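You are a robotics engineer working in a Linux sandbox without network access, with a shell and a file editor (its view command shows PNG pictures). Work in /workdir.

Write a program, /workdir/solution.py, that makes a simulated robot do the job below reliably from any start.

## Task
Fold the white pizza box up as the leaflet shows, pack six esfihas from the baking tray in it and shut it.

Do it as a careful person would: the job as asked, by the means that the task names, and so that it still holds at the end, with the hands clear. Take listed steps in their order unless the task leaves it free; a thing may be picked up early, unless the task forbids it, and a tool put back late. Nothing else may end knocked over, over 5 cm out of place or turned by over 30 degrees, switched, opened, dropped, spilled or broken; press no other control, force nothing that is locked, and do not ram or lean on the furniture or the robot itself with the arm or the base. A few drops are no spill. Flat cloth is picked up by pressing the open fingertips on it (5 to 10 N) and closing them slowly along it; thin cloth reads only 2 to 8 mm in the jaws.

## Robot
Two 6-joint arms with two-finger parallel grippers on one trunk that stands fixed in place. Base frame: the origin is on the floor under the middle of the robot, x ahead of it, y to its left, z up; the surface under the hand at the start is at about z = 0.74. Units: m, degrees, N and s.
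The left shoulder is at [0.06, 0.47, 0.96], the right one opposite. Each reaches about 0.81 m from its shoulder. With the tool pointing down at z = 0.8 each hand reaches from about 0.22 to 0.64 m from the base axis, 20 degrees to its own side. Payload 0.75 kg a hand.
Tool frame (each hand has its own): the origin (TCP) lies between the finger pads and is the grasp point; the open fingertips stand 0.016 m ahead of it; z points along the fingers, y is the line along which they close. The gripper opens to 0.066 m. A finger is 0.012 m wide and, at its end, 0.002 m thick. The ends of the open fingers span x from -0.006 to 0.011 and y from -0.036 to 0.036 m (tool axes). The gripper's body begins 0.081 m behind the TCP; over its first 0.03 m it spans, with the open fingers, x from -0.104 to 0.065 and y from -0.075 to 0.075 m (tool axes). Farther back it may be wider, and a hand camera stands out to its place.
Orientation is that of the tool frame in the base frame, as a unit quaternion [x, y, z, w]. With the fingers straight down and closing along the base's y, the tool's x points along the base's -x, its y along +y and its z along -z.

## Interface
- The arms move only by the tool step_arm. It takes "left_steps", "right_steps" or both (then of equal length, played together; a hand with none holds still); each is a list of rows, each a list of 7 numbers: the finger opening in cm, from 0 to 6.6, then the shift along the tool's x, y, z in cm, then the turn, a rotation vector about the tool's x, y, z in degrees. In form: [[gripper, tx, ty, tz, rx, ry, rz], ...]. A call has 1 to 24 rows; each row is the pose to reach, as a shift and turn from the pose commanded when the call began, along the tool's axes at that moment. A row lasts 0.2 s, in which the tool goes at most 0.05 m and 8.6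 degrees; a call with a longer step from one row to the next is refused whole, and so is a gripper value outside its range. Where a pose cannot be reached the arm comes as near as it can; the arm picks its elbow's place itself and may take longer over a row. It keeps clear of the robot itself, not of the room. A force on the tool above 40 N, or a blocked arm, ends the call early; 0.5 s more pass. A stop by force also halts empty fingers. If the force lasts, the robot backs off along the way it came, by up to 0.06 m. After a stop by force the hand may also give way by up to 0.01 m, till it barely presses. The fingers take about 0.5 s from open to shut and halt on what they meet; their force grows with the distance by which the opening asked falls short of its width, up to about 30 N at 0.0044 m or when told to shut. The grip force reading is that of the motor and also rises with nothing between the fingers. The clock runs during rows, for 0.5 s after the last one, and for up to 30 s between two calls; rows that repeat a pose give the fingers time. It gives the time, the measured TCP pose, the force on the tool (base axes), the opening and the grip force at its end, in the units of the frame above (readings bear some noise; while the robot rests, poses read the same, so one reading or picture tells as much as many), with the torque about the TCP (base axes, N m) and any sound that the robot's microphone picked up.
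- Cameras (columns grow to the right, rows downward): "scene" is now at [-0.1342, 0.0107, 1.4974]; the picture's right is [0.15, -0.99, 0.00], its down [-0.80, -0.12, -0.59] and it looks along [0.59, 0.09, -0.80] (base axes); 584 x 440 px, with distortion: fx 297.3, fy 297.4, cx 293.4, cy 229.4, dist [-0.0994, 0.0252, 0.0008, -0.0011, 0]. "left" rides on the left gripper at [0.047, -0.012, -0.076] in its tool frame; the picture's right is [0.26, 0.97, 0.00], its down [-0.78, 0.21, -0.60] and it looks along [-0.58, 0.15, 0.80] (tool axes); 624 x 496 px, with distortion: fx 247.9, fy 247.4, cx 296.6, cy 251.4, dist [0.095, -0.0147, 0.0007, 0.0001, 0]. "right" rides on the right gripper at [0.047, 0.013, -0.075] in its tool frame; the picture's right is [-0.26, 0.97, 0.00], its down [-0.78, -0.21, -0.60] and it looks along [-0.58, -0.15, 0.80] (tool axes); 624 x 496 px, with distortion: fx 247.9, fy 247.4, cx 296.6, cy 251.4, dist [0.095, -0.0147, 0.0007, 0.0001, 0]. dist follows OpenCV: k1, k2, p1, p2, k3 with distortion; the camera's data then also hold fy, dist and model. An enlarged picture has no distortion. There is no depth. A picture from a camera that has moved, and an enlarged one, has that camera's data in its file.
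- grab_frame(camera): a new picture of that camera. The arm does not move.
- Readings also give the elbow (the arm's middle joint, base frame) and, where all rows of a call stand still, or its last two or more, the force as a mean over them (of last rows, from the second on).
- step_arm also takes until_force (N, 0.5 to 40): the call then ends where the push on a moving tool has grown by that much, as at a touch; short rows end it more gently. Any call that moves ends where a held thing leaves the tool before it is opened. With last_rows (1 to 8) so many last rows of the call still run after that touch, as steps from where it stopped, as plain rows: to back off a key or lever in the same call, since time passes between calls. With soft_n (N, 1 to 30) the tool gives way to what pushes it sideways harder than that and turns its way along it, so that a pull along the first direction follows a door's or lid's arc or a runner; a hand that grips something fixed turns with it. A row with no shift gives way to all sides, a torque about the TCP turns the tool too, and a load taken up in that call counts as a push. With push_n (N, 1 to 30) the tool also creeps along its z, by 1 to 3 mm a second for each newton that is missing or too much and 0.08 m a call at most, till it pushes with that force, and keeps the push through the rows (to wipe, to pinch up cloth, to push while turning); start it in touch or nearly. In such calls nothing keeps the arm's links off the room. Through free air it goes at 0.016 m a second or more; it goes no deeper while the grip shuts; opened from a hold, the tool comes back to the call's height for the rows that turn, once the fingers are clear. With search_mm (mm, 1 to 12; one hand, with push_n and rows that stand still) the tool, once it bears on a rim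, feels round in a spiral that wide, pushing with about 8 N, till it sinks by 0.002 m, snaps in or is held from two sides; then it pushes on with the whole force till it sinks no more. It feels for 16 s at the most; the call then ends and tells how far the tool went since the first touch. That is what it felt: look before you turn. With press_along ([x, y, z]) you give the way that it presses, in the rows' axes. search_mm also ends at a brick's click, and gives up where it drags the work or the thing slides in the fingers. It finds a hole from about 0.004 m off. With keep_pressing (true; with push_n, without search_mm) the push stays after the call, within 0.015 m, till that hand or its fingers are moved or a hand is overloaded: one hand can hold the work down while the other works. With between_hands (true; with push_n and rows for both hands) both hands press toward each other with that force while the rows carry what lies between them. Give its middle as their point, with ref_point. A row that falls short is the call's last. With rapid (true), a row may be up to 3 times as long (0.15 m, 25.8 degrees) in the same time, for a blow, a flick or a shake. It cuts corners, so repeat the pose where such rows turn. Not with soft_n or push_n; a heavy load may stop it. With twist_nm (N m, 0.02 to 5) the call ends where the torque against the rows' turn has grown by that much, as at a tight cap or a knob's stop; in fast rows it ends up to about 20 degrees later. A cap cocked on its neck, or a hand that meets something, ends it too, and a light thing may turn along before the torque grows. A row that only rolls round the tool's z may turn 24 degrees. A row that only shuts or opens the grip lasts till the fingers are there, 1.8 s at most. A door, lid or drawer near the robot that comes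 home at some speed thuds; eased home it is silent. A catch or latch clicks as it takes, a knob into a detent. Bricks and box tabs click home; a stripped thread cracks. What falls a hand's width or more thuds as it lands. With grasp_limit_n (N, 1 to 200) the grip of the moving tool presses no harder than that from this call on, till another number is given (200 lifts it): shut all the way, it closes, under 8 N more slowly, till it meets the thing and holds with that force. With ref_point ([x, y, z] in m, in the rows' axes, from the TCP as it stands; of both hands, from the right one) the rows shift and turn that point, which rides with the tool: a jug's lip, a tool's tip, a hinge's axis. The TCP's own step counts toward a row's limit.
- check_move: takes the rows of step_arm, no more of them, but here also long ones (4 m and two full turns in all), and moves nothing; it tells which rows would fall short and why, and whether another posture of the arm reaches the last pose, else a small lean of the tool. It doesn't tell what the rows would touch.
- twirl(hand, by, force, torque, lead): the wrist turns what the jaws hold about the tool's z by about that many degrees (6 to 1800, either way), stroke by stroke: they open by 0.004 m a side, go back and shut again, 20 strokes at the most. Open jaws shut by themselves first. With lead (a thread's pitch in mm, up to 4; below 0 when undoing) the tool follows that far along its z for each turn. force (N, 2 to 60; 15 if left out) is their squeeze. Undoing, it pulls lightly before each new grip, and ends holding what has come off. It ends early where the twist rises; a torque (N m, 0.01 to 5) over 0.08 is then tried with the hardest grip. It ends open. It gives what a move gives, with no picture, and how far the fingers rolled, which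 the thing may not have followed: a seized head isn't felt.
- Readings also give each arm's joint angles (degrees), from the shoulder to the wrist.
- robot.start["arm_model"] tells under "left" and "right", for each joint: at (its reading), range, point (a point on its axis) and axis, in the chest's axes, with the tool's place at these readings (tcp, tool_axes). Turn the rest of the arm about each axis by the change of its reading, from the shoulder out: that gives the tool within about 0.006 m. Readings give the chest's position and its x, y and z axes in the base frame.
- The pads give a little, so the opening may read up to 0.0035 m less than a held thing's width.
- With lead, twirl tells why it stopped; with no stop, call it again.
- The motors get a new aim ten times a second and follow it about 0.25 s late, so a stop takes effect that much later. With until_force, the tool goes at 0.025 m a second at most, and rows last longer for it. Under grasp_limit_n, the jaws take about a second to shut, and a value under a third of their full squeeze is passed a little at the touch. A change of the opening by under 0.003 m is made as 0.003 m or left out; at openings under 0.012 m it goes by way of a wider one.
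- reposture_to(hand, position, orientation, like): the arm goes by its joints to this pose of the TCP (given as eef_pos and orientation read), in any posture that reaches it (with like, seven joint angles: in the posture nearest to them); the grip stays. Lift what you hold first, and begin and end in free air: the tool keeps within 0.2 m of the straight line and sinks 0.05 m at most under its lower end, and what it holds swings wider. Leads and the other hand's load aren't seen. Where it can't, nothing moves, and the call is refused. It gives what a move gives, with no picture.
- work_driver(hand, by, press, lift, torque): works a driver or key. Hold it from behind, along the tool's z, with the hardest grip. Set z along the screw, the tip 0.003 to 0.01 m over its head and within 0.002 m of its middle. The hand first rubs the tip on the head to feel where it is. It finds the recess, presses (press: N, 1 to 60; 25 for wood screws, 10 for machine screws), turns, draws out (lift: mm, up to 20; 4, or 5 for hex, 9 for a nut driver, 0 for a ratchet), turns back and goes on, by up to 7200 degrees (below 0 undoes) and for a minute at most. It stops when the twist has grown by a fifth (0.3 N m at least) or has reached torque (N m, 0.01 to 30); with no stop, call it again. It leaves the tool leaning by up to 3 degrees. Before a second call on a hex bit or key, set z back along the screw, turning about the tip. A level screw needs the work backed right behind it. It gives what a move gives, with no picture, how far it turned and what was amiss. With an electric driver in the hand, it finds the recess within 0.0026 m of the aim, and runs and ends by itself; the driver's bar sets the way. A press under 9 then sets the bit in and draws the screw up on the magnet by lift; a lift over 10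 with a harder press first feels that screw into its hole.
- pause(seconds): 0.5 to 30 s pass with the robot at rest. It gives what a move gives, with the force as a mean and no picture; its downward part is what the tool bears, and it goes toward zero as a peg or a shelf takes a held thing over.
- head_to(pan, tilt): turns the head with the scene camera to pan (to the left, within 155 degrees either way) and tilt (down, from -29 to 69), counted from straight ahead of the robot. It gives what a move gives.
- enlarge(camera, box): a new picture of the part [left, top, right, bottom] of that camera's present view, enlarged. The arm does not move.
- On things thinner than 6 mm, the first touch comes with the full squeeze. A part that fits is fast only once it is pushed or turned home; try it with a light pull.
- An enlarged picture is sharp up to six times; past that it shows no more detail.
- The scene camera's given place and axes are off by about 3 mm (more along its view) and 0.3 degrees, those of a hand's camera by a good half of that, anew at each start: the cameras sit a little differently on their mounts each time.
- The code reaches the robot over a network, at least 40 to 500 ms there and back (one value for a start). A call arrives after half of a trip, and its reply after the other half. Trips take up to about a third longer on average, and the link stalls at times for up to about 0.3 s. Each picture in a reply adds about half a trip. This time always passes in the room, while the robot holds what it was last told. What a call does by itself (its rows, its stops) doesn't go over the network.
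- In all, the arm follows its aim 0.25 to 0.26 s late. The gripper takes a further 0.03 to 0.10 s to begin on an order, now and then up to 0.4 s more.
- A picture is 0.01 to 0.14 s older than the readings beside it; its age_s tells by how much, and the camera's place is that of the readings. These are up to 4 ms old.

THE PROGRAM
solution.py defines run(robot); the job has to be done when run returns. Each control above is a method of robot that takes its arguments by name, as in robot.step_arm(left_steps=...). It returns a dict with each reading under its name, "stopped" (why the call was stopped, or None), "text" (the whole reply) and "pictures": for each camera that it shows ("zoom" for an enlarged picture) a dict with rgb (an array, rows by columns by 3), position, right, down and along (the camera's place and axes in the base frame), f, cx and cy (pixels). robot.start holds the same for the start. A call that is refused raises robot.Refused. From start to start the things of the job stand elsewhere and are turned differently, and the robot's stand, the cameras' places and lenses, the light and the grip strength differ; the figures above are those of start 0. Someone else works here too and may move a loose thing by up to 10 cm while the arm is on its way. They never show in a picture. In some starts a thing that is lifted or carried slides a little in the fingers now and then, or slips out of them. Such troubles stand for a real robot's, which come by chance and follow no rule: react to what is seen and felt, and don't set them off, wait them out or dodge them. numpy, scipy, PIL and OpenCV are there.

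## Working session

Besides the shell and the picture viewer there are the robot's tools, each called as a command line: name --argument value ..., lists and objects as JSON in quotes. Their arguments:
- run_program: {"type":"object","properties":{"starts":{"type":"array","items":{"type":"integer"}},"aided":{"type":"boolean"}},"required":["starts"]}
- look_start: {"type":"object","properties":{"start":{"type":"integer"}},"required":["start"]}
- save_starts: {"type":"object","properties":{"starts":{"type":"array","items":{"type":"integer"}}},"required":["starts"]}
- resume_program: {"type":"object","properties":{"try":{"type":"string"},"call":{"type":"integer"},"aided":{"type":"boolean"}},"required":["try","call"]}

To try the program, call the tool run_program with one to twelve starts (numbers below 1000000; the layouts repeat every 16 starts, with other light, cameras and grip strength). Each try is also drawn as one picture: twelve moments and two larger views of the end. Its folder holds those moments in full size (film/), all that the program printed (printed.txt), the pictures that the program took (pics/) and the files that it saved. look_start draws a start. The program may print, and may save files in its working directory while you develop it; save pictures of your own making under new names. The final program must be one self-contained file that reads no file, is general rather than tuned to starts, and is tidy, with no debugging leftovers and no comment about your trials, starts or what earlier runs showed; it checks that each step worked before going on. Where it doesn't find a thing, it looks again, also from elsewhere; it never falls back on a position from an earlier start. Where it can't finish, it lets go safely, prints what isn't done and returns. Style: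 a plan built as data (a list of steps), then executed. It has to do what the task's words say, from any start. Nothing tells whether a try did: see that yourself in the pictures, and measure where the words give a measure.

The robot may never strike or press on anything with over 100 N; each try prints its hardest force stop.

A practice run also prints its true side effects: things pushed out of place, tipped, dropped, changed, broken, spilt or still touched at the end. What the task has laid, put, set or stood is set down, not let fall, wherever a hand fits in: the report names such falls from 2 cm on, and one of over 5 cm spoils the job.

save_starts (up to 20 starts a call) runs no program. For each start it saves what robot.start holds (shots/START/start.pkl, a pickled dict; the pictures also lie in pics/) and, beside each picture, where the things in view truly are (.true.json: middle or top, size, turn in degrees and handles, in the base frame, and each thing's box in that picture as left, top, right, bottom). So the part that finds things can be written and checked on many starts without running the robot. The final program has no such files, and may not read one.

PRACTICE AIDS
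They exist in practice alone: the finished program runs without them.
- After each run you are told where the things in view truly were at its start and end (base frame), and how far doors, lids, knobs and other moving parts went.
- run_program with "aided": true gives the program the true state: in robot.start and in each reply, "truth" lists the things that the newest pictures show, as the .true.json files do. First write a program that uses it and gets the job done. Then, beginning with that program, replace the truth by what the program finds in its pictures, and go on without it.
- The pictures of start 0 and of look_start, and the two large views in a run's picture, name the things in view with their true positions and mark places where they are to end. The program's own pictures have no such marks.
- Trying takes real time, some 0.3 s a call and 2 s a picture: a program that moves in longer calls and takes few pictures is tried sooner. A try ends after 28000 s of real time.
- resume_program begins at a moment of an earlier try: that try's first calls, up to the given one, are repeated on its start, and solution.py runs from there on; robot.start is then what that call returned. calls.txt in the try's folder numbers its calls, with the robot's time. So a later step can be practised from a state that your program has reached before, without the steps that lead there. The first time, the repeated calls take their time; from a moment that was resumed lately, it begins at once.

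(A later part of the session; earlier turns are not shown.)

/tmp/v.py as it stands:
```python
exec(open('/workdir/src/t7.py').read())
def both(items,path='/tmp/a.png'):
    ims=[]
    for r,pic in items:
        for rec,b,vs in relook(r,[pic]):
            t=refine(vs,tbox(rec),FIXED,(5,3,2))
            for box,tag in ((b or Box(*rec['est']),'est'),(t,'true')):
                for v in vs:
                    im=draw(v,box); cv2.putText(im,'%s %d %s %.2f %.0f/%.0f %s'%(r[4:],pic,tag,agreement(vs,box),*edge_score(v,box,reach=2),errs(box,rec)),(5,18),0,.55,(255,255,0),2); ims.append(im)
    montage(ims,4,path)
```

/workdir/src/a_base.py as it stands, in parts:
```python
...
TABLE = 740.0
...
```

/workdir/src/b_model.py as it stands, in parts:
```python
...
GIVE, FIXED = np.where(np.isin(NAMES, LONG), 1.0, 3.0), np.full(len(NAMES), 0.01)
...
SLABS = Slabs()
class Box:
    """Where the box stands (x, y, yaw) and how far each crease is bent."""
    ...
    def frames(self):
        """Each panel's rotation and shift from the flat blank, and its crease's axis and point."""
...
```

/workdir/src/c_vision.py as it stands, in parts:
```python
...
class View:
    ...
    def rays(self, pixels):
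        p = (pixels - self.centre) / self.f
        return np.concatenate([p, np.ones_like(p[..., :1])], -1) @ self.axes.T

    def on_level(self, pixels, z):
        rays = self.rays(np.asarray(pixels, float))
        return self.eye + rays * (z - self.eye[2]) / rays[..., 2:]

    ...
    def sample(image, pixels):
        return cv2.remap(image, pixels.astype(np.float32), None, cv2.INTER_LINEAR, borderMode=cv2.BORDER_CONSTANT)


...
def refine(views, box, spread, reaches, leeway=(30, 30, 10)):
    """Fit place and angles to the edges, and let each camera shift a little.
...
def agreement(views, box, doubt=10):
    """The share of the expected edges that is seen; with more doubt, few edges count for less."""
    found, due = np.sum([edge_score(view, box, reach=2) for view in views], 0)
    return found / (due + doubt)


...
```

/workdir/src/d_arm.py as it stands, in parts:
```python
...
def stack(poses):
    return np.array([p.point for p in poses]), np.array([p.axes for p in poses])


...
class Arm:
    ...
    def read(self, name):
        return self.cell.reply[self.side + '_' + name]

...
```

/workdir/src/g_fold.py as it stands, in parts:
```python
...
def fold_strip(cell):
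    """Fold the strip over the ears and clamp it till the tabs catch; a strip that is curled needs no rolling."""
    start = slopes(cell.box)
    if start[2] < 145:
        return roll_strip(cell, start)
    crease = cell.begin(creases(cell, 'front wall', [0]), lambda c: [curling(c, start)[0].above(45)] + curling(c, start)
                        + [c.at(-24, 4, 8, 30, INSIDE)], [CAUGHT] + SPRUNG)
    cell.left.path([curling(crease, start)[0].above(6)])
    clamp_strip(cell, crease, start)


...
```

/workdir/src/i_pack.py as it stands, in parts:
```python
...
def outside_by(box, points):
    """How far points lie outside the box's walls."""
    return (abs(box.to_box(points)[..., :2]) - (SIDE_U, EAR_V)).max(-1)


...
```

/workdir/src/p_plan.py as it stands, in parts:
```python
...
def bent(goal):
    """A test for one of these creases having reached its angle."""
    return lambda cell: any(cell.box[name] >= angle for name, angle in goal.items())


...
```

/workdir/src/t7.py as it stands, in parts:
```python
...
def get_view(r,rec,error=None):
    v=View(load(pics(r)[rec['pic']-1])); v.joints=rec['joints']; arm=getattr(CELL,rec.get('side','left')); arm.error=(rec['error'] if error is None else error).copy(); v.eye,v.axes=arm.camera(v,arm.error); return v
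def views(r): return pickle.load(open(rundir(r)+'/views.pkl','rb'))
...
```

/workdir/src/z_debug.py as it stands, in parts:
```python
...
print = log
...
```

View /tmp/a.png

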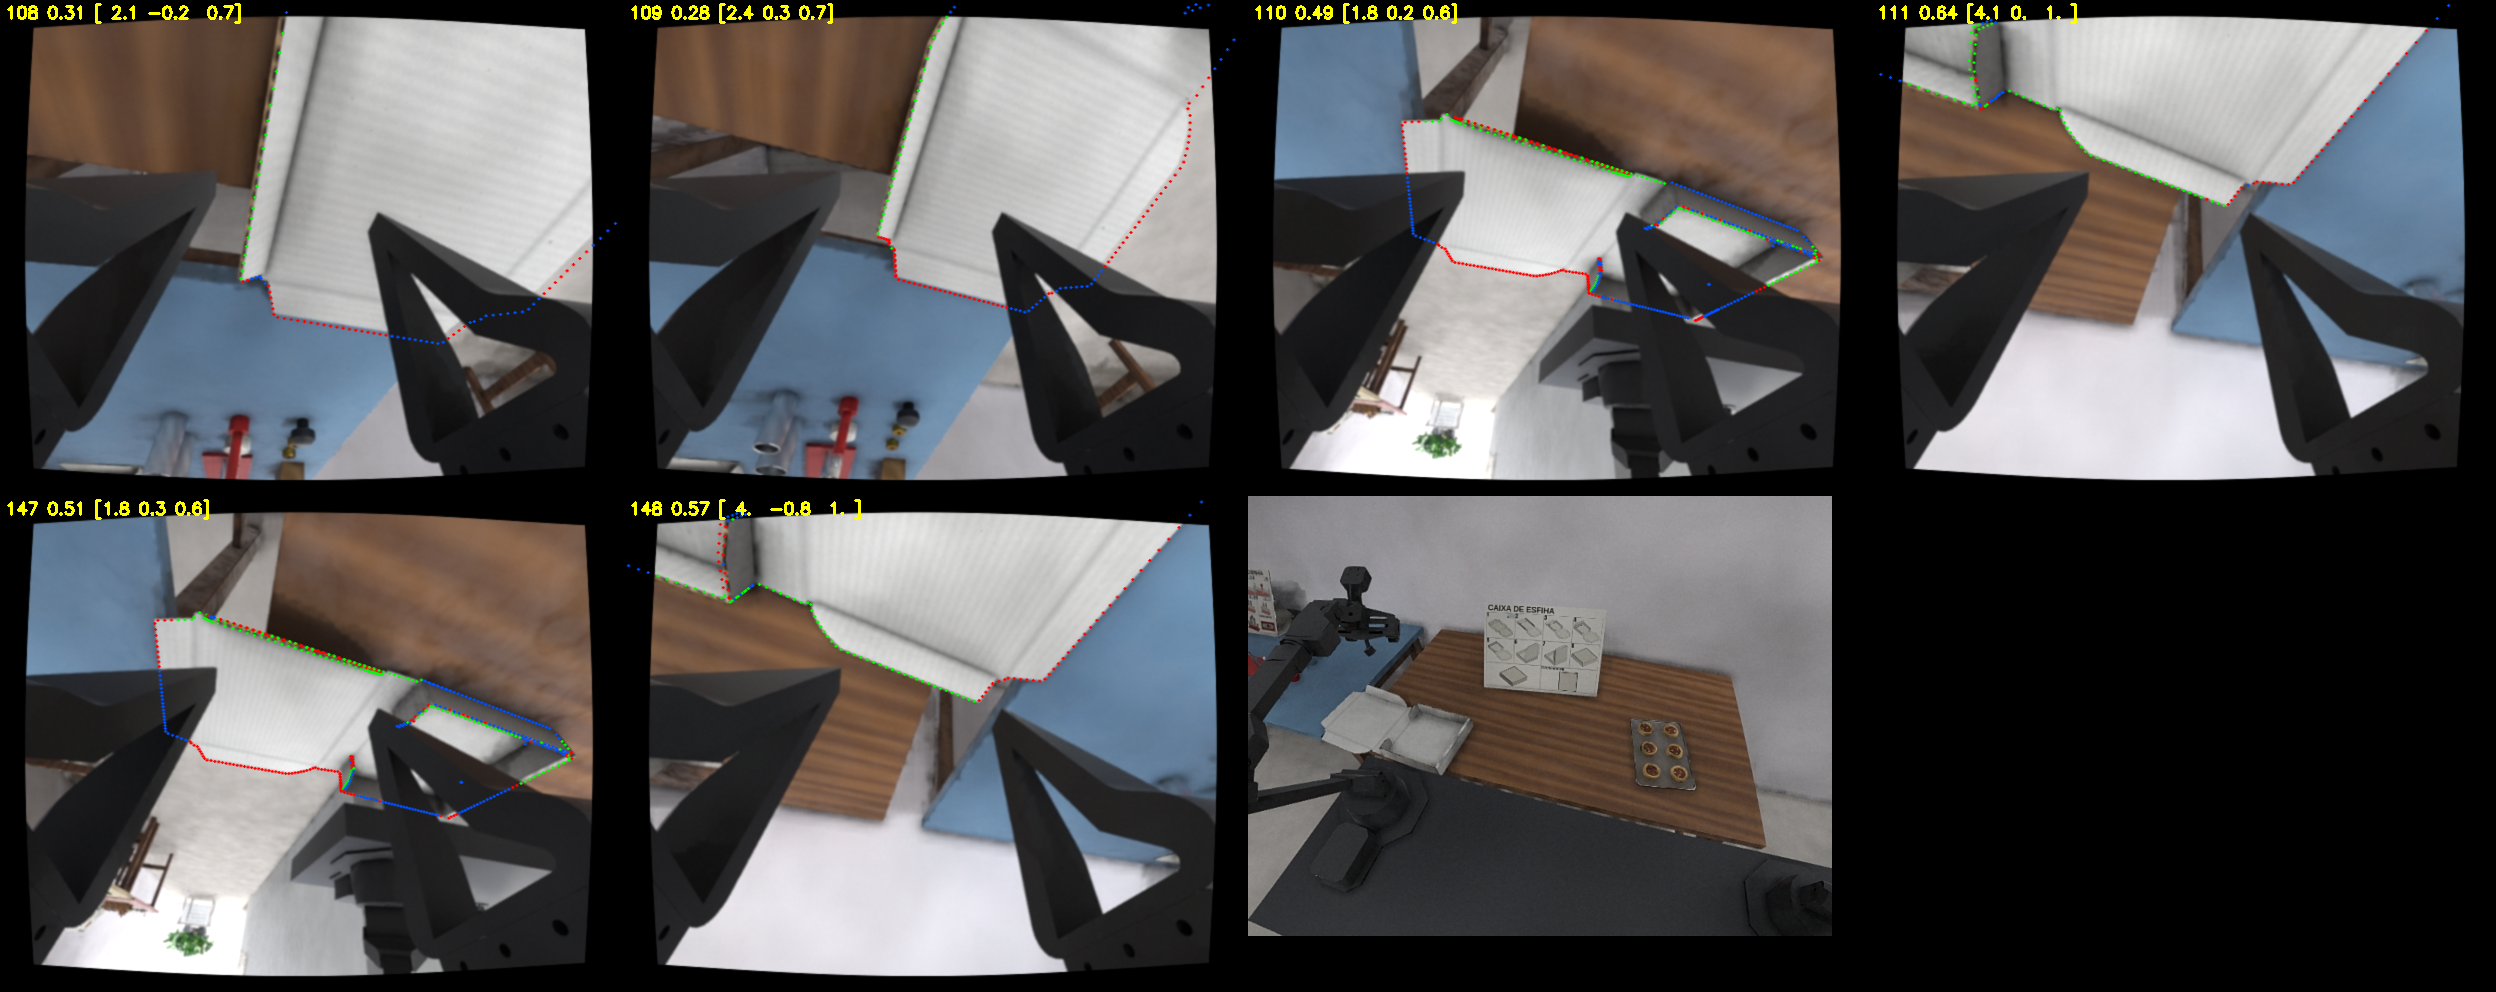

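```bash
cd /workdir/runs; for s in 0 2 3 7 8; do echo == $s; sed -n '/STEP fold_strip/,/STEP press_strip/p' 105_start$s/log.txt | grep -v "^STEP" | sed -E 's/pinch_and_roll/pr/; s/roll_strip/rs/; s/clamp_strip/cl/; s/ l @//' | cut -c1-130 | head -14; done
```

```text
== 0
 hover fw 0 -106 -1 +1 498 pic 90 t 975 place 392 512 2 d 2.0 -2.5 0.1  BAD iw 4/10 ns 75/81 fw 54/50
   499 pr 2 -137 62 e -1 2 0 F 1 -2 4 g 2.0 30N wt=27 box 390 516 1  
   500 pr 2 -111 62 e -1 -0 -1 F -7 -1 5 g 2.0 30N ns=79 fw=64 nfe=83 wt=48 iw=17 fs=79 ffe=83 box 390 523 0  
   501 pr 4 -94 54 e 0 -1 -0 F -4 -2 14 g 2.0 30N fw=73 nfe=90 wt=67 iw=20 ffe=89 box 390 523 0  
   502 rs 3 -78 38 e -0 2 1 F 1 3 8 g 33.3 2N ns=89 fw=75 wt=87 iw=23 fs=89 box 390 523 0  
   503 rs 3 -78 52 e 0 1 1 F -5 4 15 g 31.4 0N wt=89 box 390 523 0  
   504 rs 4 -86 45 e -1 8 -1 F -4 6 12 g 1.3 0N fw=83 wt=86 box 389 524 0  
   505 rs 3 -85 44 e -2 3 -3 F -5 1 8 g 2.6 0N wt=90 iw=21 box 389 518 0  
   506 rs 3 -101 53 e -3 3 -4 F 6 2 -1 g 49.8 0N fw=85 iw=18 box 388 512 0  
   507 rs 4 -101 33 e -4 2 -4 F -5 5 5 g 50.2 1N wt=88 iw=19 box 386 511 0  
   508 cl 5 -97 34 e -2 1 1 F 1 -0 3 g 31.4 0N fw=87 wt=97 iw=23 box 388 514 -1  ['stopped in row 7 (left hand): the held thing le
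   509 cl 5 -97 33 e -2 -0 -0 F 4 -1 2 g 27.4 3N iw=33 box 388 513 -1  
   510 cl 7 -99 13 e -1 -3 1 F -0 -1 17 g 28.4 8N fw=89 iw=61 box 388 511 -1  
   511 cl 5 -106 13 e 0 2 2 F -7 3 11 g 11.6 30N fw=91 wt=70 iw=110 box 389 515 0  
== 2
 hover fw 0 -106 -1 +1 454 pic 81 t 947 place 352 407 -4 d -0.9 -0.3 0.4  BAD wt 31/27
   455 pr 0 -141 57 e -0 1 -1 F 2 -4 4 g 2.0 28N nbe=86 box 353 409 -5  
   456 pr -0 -107 62 e -1 1 -1 F 2 -0 4 g 2.0 28N fw=72 fs=78 wt=44 ffe=85 iw=10 nfe=85 box 354 414 -6  
   457 pr 0 -88 53 e -0 0 -1 F -6 -1 18 g 2.0 28N fw=85 fs=80 wt=63 ffe=98 iw=12 ns=81 nfe=96 box 354 414 -6  
   458 rs -0 -72 36 e -0 2 -1 F 3 1 5 g 32.6 2N fs=90 wt=94 ffe=89 ns=90 nfe=89 box 354 413 -6  
   459 rs 0 -74 50 e -0 -1 -2 F -4 3 12 g 30.9 0N iw=17 box 354 413 -6  
   460 rs 0 -81 41 e -1 3 -4 F -4 6 7 g 0.7 0N fw=90 wt=96 iw=13 box 353 410 -6  
   461 rs 1 -80 43 e -2 3 -3 F 2 -0 6 g 1.4 0N fw=86 wt=94 box 352 410 -6  
   462 rs 0 -98 53 e -2 3 -3 F -2 3 -1 g 49.6 1N iw=11 box 352 406 -6  
   463 rs 2 -100 33 e -3 1 -4 F -6 6 4 g 50.0 1N  box 351 405 -7  
   464 cl 2 -96 33 e -1 -3 1 F 4 -5 4 g 28.9 5N fw=88 wt=98 iw=30 box 351 406 -6  
   465 cl 2 -98 13 e -1 -4 1 F 0 -4 15 g 28.9 7N iw=60 box 351 405 -6  
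   466 cl 2 -105 14 e 1 1 2 F -5 4 10 g 11.6 28N fw=91 wt=71 iw=110 box 352 410 -5  
   467 fingers 2 -105 14 e 1 1 2 F -6 3 10 g 11.6 28N  box 352 410 -5  
== 3
 hover fw 0 -106 -1 +1 503 pic 86 t 970 place 405 551 -2 d -2.6 0.2 -0.3  BAD iw 27/4 wt 3/26
   504 pr -4 -141 58 e -0 1 0 F 1 -2 3 g 1.9 33N  box 408 551 -2  
   505 pr -2 -105 64 e -2 1 -1 F -4 -2 4 g 1.9 34N fw=73 wt=44 iw=10 nfe=84 ffe=84 box 407 554 -3  
   506 pr -2 -86 54 e -1 1 -2 F -5 -2 13 g 1.9 33N fw=87 wt=59 iw=13 nfe=100 ffe=101 ns=79 fs=79 box 408 554 -3  
   507 rs -2 -68 36 e -0 3 -1 F 2 3 6 g 32.9 2N fw=90 wt=85 nfe=96 ffe=99 ns=89 fs=89 box 408 554 -3  
   508 rs -1 -73 50 e 0 -2 -2 F -4 1 11 g 31.7 0N fw=86 wt=95 nfe=89 ffe=92 fs=90 box 408 554 -3  
   509 rs -2 -79 41 e -2 2 -4 F -4 4 7 g 1.0 0N fw=90 ffe=90 box 406 551 -3  
   510 rs -1 -78 42 e -3 2 -4 F -7 -1 6 g 1.4 0N fw=87 iw=12 box 404 550 -3  
   511 rs 0 -95 52 e -1 4 -5 F 5 3 -2 g 50.4 0N fw=86 box 405 547 -3  
   512 rs -1 -98 32 e -4 1 -4 F -6 2 5 g 50.6 0N wt=94 box 403 546 -3  
   513 cl -0 -95 36 e -2 -2 3 F 0 -0 3 g 31.4 0N fw=88 wt=97 iw=15 ns=90 box 405 549 -3  ['stopped in row 5 (left hand): the held 
   514 cl 0 -96 33 e -1 -3 0 F -6 -2 11 g 27.8 4N wt=98 iw=30 box 405 549 -3  
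   515 cl 2 -97 14 e 0 -4 2 F -7 -2 16 g 28.3 10N fw=90 wt=97 iw=60 box 405 548 -3  
   516 cl 3 -105 14 e 2 1 2 F 1 2 11 g 11.3 33N wt=70 iw=110 box 406 553 -3  
== 7
 hover fw 0 -106 -1 +1 548 pic 95 t 968 place 372 445 1 d 0.1 1.9 0.7  BAD iw 14/4 wt 20/26 ffe 73/77
   549 pr 2 -140 57 e 0 1 1 F 0 0 4 g 1.9 26N  box 372 443 -0  
   550 pr 1 -104 63 e -2 1 -1 F 2 -1 3 g 1.9 26N fw=74 ffe=85 wt=43 iw=10 ns=77 nfe=85 box 371 447 -0  
   551 pr 1 -82 54 e -1 3 -1 F -6 -0 15 g 1.9 26N fs=81 fw=91 ffe=102 wt=57 iw=12 ns=80 nfe=105 box 371 447 -0  
   552 rs 0 -69 37 e -1 2 -0 F 2 2 6 g 32.2 2N fs=89 fw=89 ffe=95 wt=86 iw=14 ns=89 nfe=97 box 372 447 -0  
   553 rs 1 -71 50 e 0 -1 -2 F -4 4 9 g 31.1 0N fw=87 ffe=90 wt=96 iw=12 ns=91 nfe=93 box 372 447 -0  
   554 rs 1 -78 41 e -1 4 -4 F -5 5 6 g 0.7 0N fw=90 nfe=90 box 371 445 -0  
   555 rs 2 -77 43 e -2 3 -4 F 2 -1 4 g 1.1 0N fw=86 wt=94 iw=11 ns=89 box 370 444 -1  
   556 rs 2 -95 53 e -3 3 -4 F -0 2 -1 g 50.3 0N  box 370 439 -1  
   557 rs 2 -96 33 e -3 1 -4 F -5 4 4 g 50.7 0N  box 370 439 -1  
   558 cl 1 -94 33 e -2 -3 0 F 3 -5 4 g 29.2 6N fs=90 fw=88 wt=98 iw=30 box 370 441 -0  
   559 cl 3 -97 14 e -1 -4 2 F -1 -3 13 g 28.9 7N iw=60 box 371 441 -1  
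   560 cl 4 -104 14 e 2 -1 2 F -5 3 8 g 11.5 26N fw=91 wt=71 iw=109 box 372 444 -0  
   561 fingers 3 -104 14 e 2 -1 2 F -5 3 8 g 11.5 26N  box 373 444 -0  
== 8
 hover fw 0 -106 -1 +1 469 pic 82 t 929 place 353 422 1 d 1.2 1.2 -0.5  BAD ns 82/78
   470 pr -1 -140 57 e -1 1 -1 F 2 -2 6 g 1.9 33N  box 352 421 1  
   471 pr 0 -105 63 e -1 1 -1 F 3 -0 5 g 1.9 33N nfe=85 fw=72 wt=46 iw=8 ffe=84 fs=77 box 353 426 0  
   472 pr 1 -85 54 e 0 1 -1 F -5 -0 17 g 1.9 33N nfe=98 fw=86 ns=80 wt=64 iw=10 ffe=101 fs=79 box 353 426 0  
   473 rs 1 -70 35 e 0 2 -2 F 2 0 3 g 31.8 2N nfe=89 ns=90 wt=97 ffe=89 fs=90 box 353 425 0  
   474 rs 2 -72 49 e -0 -1 -2 F -4 3 11 g 31.1 0N fw=87 iw=12 box 352 424 0  
   475 rs 2 -77 41 e -1 4 -4 F -5 5 7 g 2.2 0N fw=90 iw=11 box 351 420 0  
   476 rs 1 -76 43 e -2 3 -4 F 1 1 6 g 2.6 0N fw=86 iw=9 box 351 419 0  
   477 rs 1 -88 51 e -4 4 -5 F -1 2 -2 g 50.3 1N wt=96 box 350 410 0  
   478 rs 1 -88 32 e -4 1 -4 F -6 5 3 g 50.3 0N  box 350 407 0  
   479 cl 0 -95 34 e -1 -3 1 F 4 -5 5 g 28.1 6N fw=88 wt=98 iw=30 box 351 418 1  
   480 cl 2 -97 13 e -1 -3 1 F -1 -4 15 g 28.9 7N iw=60 box 351 418 0  
   481 cl 2 -103 13 e 1 0 2 F -4 4 12 g 11.5 33N fw=91 wt=71 iw=109 box 352 421 1  
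   482 fingers 2 -104 13 e 2 0 2 F -5 4 8 g 11.5 33N  box 352 421 1  
```

```bash
cd /workdir/src; cat > /tmp/v3.py <<'EOF'
exec(open('/tmp/v.py').read())
def cast(box,eye,rays):
    R, t = (a[SLABS.owner] for a in box.frames()[:2])
    normals = np.einsum('sij,spj->spi', R, SLABS.planes[..., :3])
    gap = SLABS.planes[..., 3] + np.einsum('spi,si->sp', normals, t - eye)
    slope = normals @ rays.T + 1e-9
    depth = gap[..., None] / slope
    entering = np.where(slope < 0, depth, 0)
    first = entering.max(1)
    first[(first >= np.where(slope > 0, depth, 1e9).min(1)) | (first <= 0)] = np.inf
    slab, ray = first.argmin(0), np.arange(len(rays)); pl=entering[slab, :, ray].argmax(1)
    return np.isfinite(first[slab, ray]), SLABS.white[slab,pl], normals[slab,pl][:,2]
H={k:np.zeros((24,20)) for k in ('up','vert','down','table')}
for s in (0,2,3,4,7,8):
    r='105_start%d'%s
    for rec in views(r)[12::4]:
        if rec['side']!='left' or rec['true'][0] is None: continue
        try: v=get_view(r,rec)
        except Exception: continue
        b=Box(rec['true'][0],rec['angles']).bent(rec['true'][1])
        if b['lid']>10 or len(rec['true'][3]) and min(outside_by(b,np.array(rec['true'][3])))<0: continue
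        try: t=refine([v],b,FIXED,(5,3,2))
        except Retry: continue
        if agreement([v],t)<0.5: continue
        px=np.stack(np.meshgrid(np.arange(30,594,3.),np.arange(30,466,3.)),-1); sh=px.shape[:2]
        hit,wh,nz=(a.reshape(sh) for a in cast(t,v.eye,v.rays(px).reshape(-1,3)))
        L,B=v.sample(v.light,px),v.sample(v.brown,px); P=v.on_level(px,TABLE)
        er=lambda m: ndimage.binary_erosion(m,iterations=1)
        free=(px[...,1]<160)
        for k,m in (('up',hit&wh&(nz>0.3)),('vert',hit&wh&(abs(nz)<=0.3)),('down',hit&wh&(nz<-0.3)),('table',~hit&(P[...,0]>250)&(P[...,0]<500)&(P[...,1]>0)&(P[...,1]<700))):
            m=er(m)&free; H[k]+=np.histogram2d(L[m],B[m],[np.linspace(0,1.2,25),np.linspace(-.1,.4,21)])[0]
ims=[cv2.applyColorMap(cv2.resize((np.log1p(h)/np.log1p(h.max())*255).astype(np.uint8),None,fx=16,fy=16,interpolation=0),cv2.COLORMAP_JET)[...,::-1] for h in H.values()]
for k,h in H.items():
    print(k,int(h.sum()))
    for i in range(0,14): 
        if h[i].sum()>h.sum()*.002: print('  L %.2f'%(i*.05),' '.join('%4.0f'%(1000*x/h.sum()) if x>h.sum()/2000 else '   .' for x in h[i]))
print('         '+' '.join('%4.0f'%(100*x) for x in np.linspace(-.1,.4,21)[:-1]))
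EOF
python /tmp/v3.py
```

```text
up 609282
  L 0.30    .    .    .    .    2    .    .    .    .    .    .    .    .    .    .    .    .    .    .    .
  L 0.35    .    .    .    1    4    .    .    .    .    .    .    .    .    .    .    .    .    .    .    .
  L 0.40    .    .    .    1    5    .    .    .    .    .    .    .    .    .    .    .    .    .    .    .
  L 0.45    .    .    .    2    6    .    .    .    .    .    .    .    .    .    .    .    .    .    .    .
  L 0.50    .    .    .    3    7    .    .    .    .    .    .    .    .    .    .    .    .    .    .    .
  L 0.55    .    .    .    3    8    .    .    .    .    .    .    .    .    .    .    .    .    .    .    .
  L 0.60    .    .    .    5   10    .    .    .    .    .    .    .    .    .    .    .    .    .    .    .
  L 0.65    .    .    .    8   15    .    .    .    .    .    .    .    .    .    .    .    .    .    .    .
vert 47274
  L 0.10    .    .    .    .    1    1    .    .    .    .    .    .    .    .    .    .    .    .    .    .
  L 0.15    .    .    .    1    3    3    1    .    .    .    .    .    .    .    .    .    .    .    .    .
  L 0.20    .    .    .    1    8   11    4    1    .    .    .    .    .    .    .    .    .    .    .    .
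  L 0.25    .    .    .    1   22   26    1    1    .    .    .    .    .    .    .    .    .    .    .    .
  L 0.30    .    .    .    2   55   33    .    .    .    .    .    .    .    .    .    .    .    .    .    .
  L 0.35    .    .    .    2   82   27    .    .    .    .    .    .    .    .    .    .    .    .    .    .
  L 0.40    .    .    .    2   60   13    .    .    .    .    .    .    .    .    .    .    .    .    .    .
  L 0.45    .    .    .    3   33    3    .    .    .    .    .    .    .    .    .    .    .    .    .    .
  L 0.50    .    .    .    4   28    1    .    .    .    .    .    .    .    .    .    .    .    .    .    .
  L 0.55    .    .    .    7   37    .    .    .    .    .    .    .    .    .    .    .    .    .    .    .
  L 0.60    .    .    .    7   43    .    .    .    .    .    .    .    .    .    .    .    .    .    .    .
  L 0.65    .    .    .   10   52    1    .    .    .    .    .    .    .    .    .    .    .    .    .    .
down 224
  L 0.15    .    .    .    .    .    .   36    .    .    .    .    .    .    .    .    .    .    .    .    .
  L 0.20    .    .    .    .    .   27   31    4    .    .    .    .    .    .    .    .    .    .    .    .
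  L 0.25    .    .    .    .    .    4    .    .    .    .    .    .    .    .    .    .    .    .    .    .
  L 0.35    .    .    .    .   71   36   31    .    .    .    .    .    .    .    .    .    .    .    .    .
  L 0.40    .    .    .    .  214  112   67    .    .    .    .    .    .    .    .    .    .    .    .    .
  L 0.45    .    .    .    .  196   22    9    .    .    .    .    .    .    .    .    .    .    .    .    .
  L 0.50    .    .    .    .   67    4    .    .    .    .    .    .    .    .    .    .    .    .    .    .
  L 0.55    .    .    .    .   45    .    .    .    .    .    .    .    .    .    .    .    .    .    .    .
  L 0.60    .    .    .    .   22    .    .    .    .    .    .    .    .    .    .    .    .    .    .    .
table 229052
  L 0.05    .    .    .    .    .    .    .    .    .    .    .    1    1    1    1    1    .    .    .    .
  L 0.10    .    .    .    .    .    .    .    .    .    1    1    2    3    3    2    1    1    .    .    .
  L 0.15    .    .    .    .    .    .    .    .    1    1    1    3    8   11    9    5    2    .    .    .
  L 0.20    .    .    .    .    .    .    .    .    .    1    2    6   13   22   25   16    6    2    .    .
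  L 0.25    .    .    .    .    .    .    .    .    .    1    2    9   21   39   55   55   22    3    .    .
  L 0.30    .    .    .    .    .    .    .    .    .    1    4   19   46   72   68   43   16    2    .    .
  L 0.35    .    .    .    .    .    .    .    .    .    1    9   33   59   61   44   11    1    .    .    .
  L 0.40    .    .    .    .    .    .    .    .    1    2    8   25   29   25    7    .    .    .    .    .
  L 0.45    .    .    .    .    .    .    .    .    .    2    7   10   10    4    .    .    .    .    .    .
  L 0.50    .    .    .    .    .    .    .    .    .    2    3    4    1    .    .    .    .    .    .    .
  L 0.55    .    .    .    .    .    .    .    .    .    1    1    .    .    .    .    .    .    .    .    .
          -10   -8   -5   -2    0    2    5    8   10   12   15   18   20   22   25   28   30   33   35   38
```

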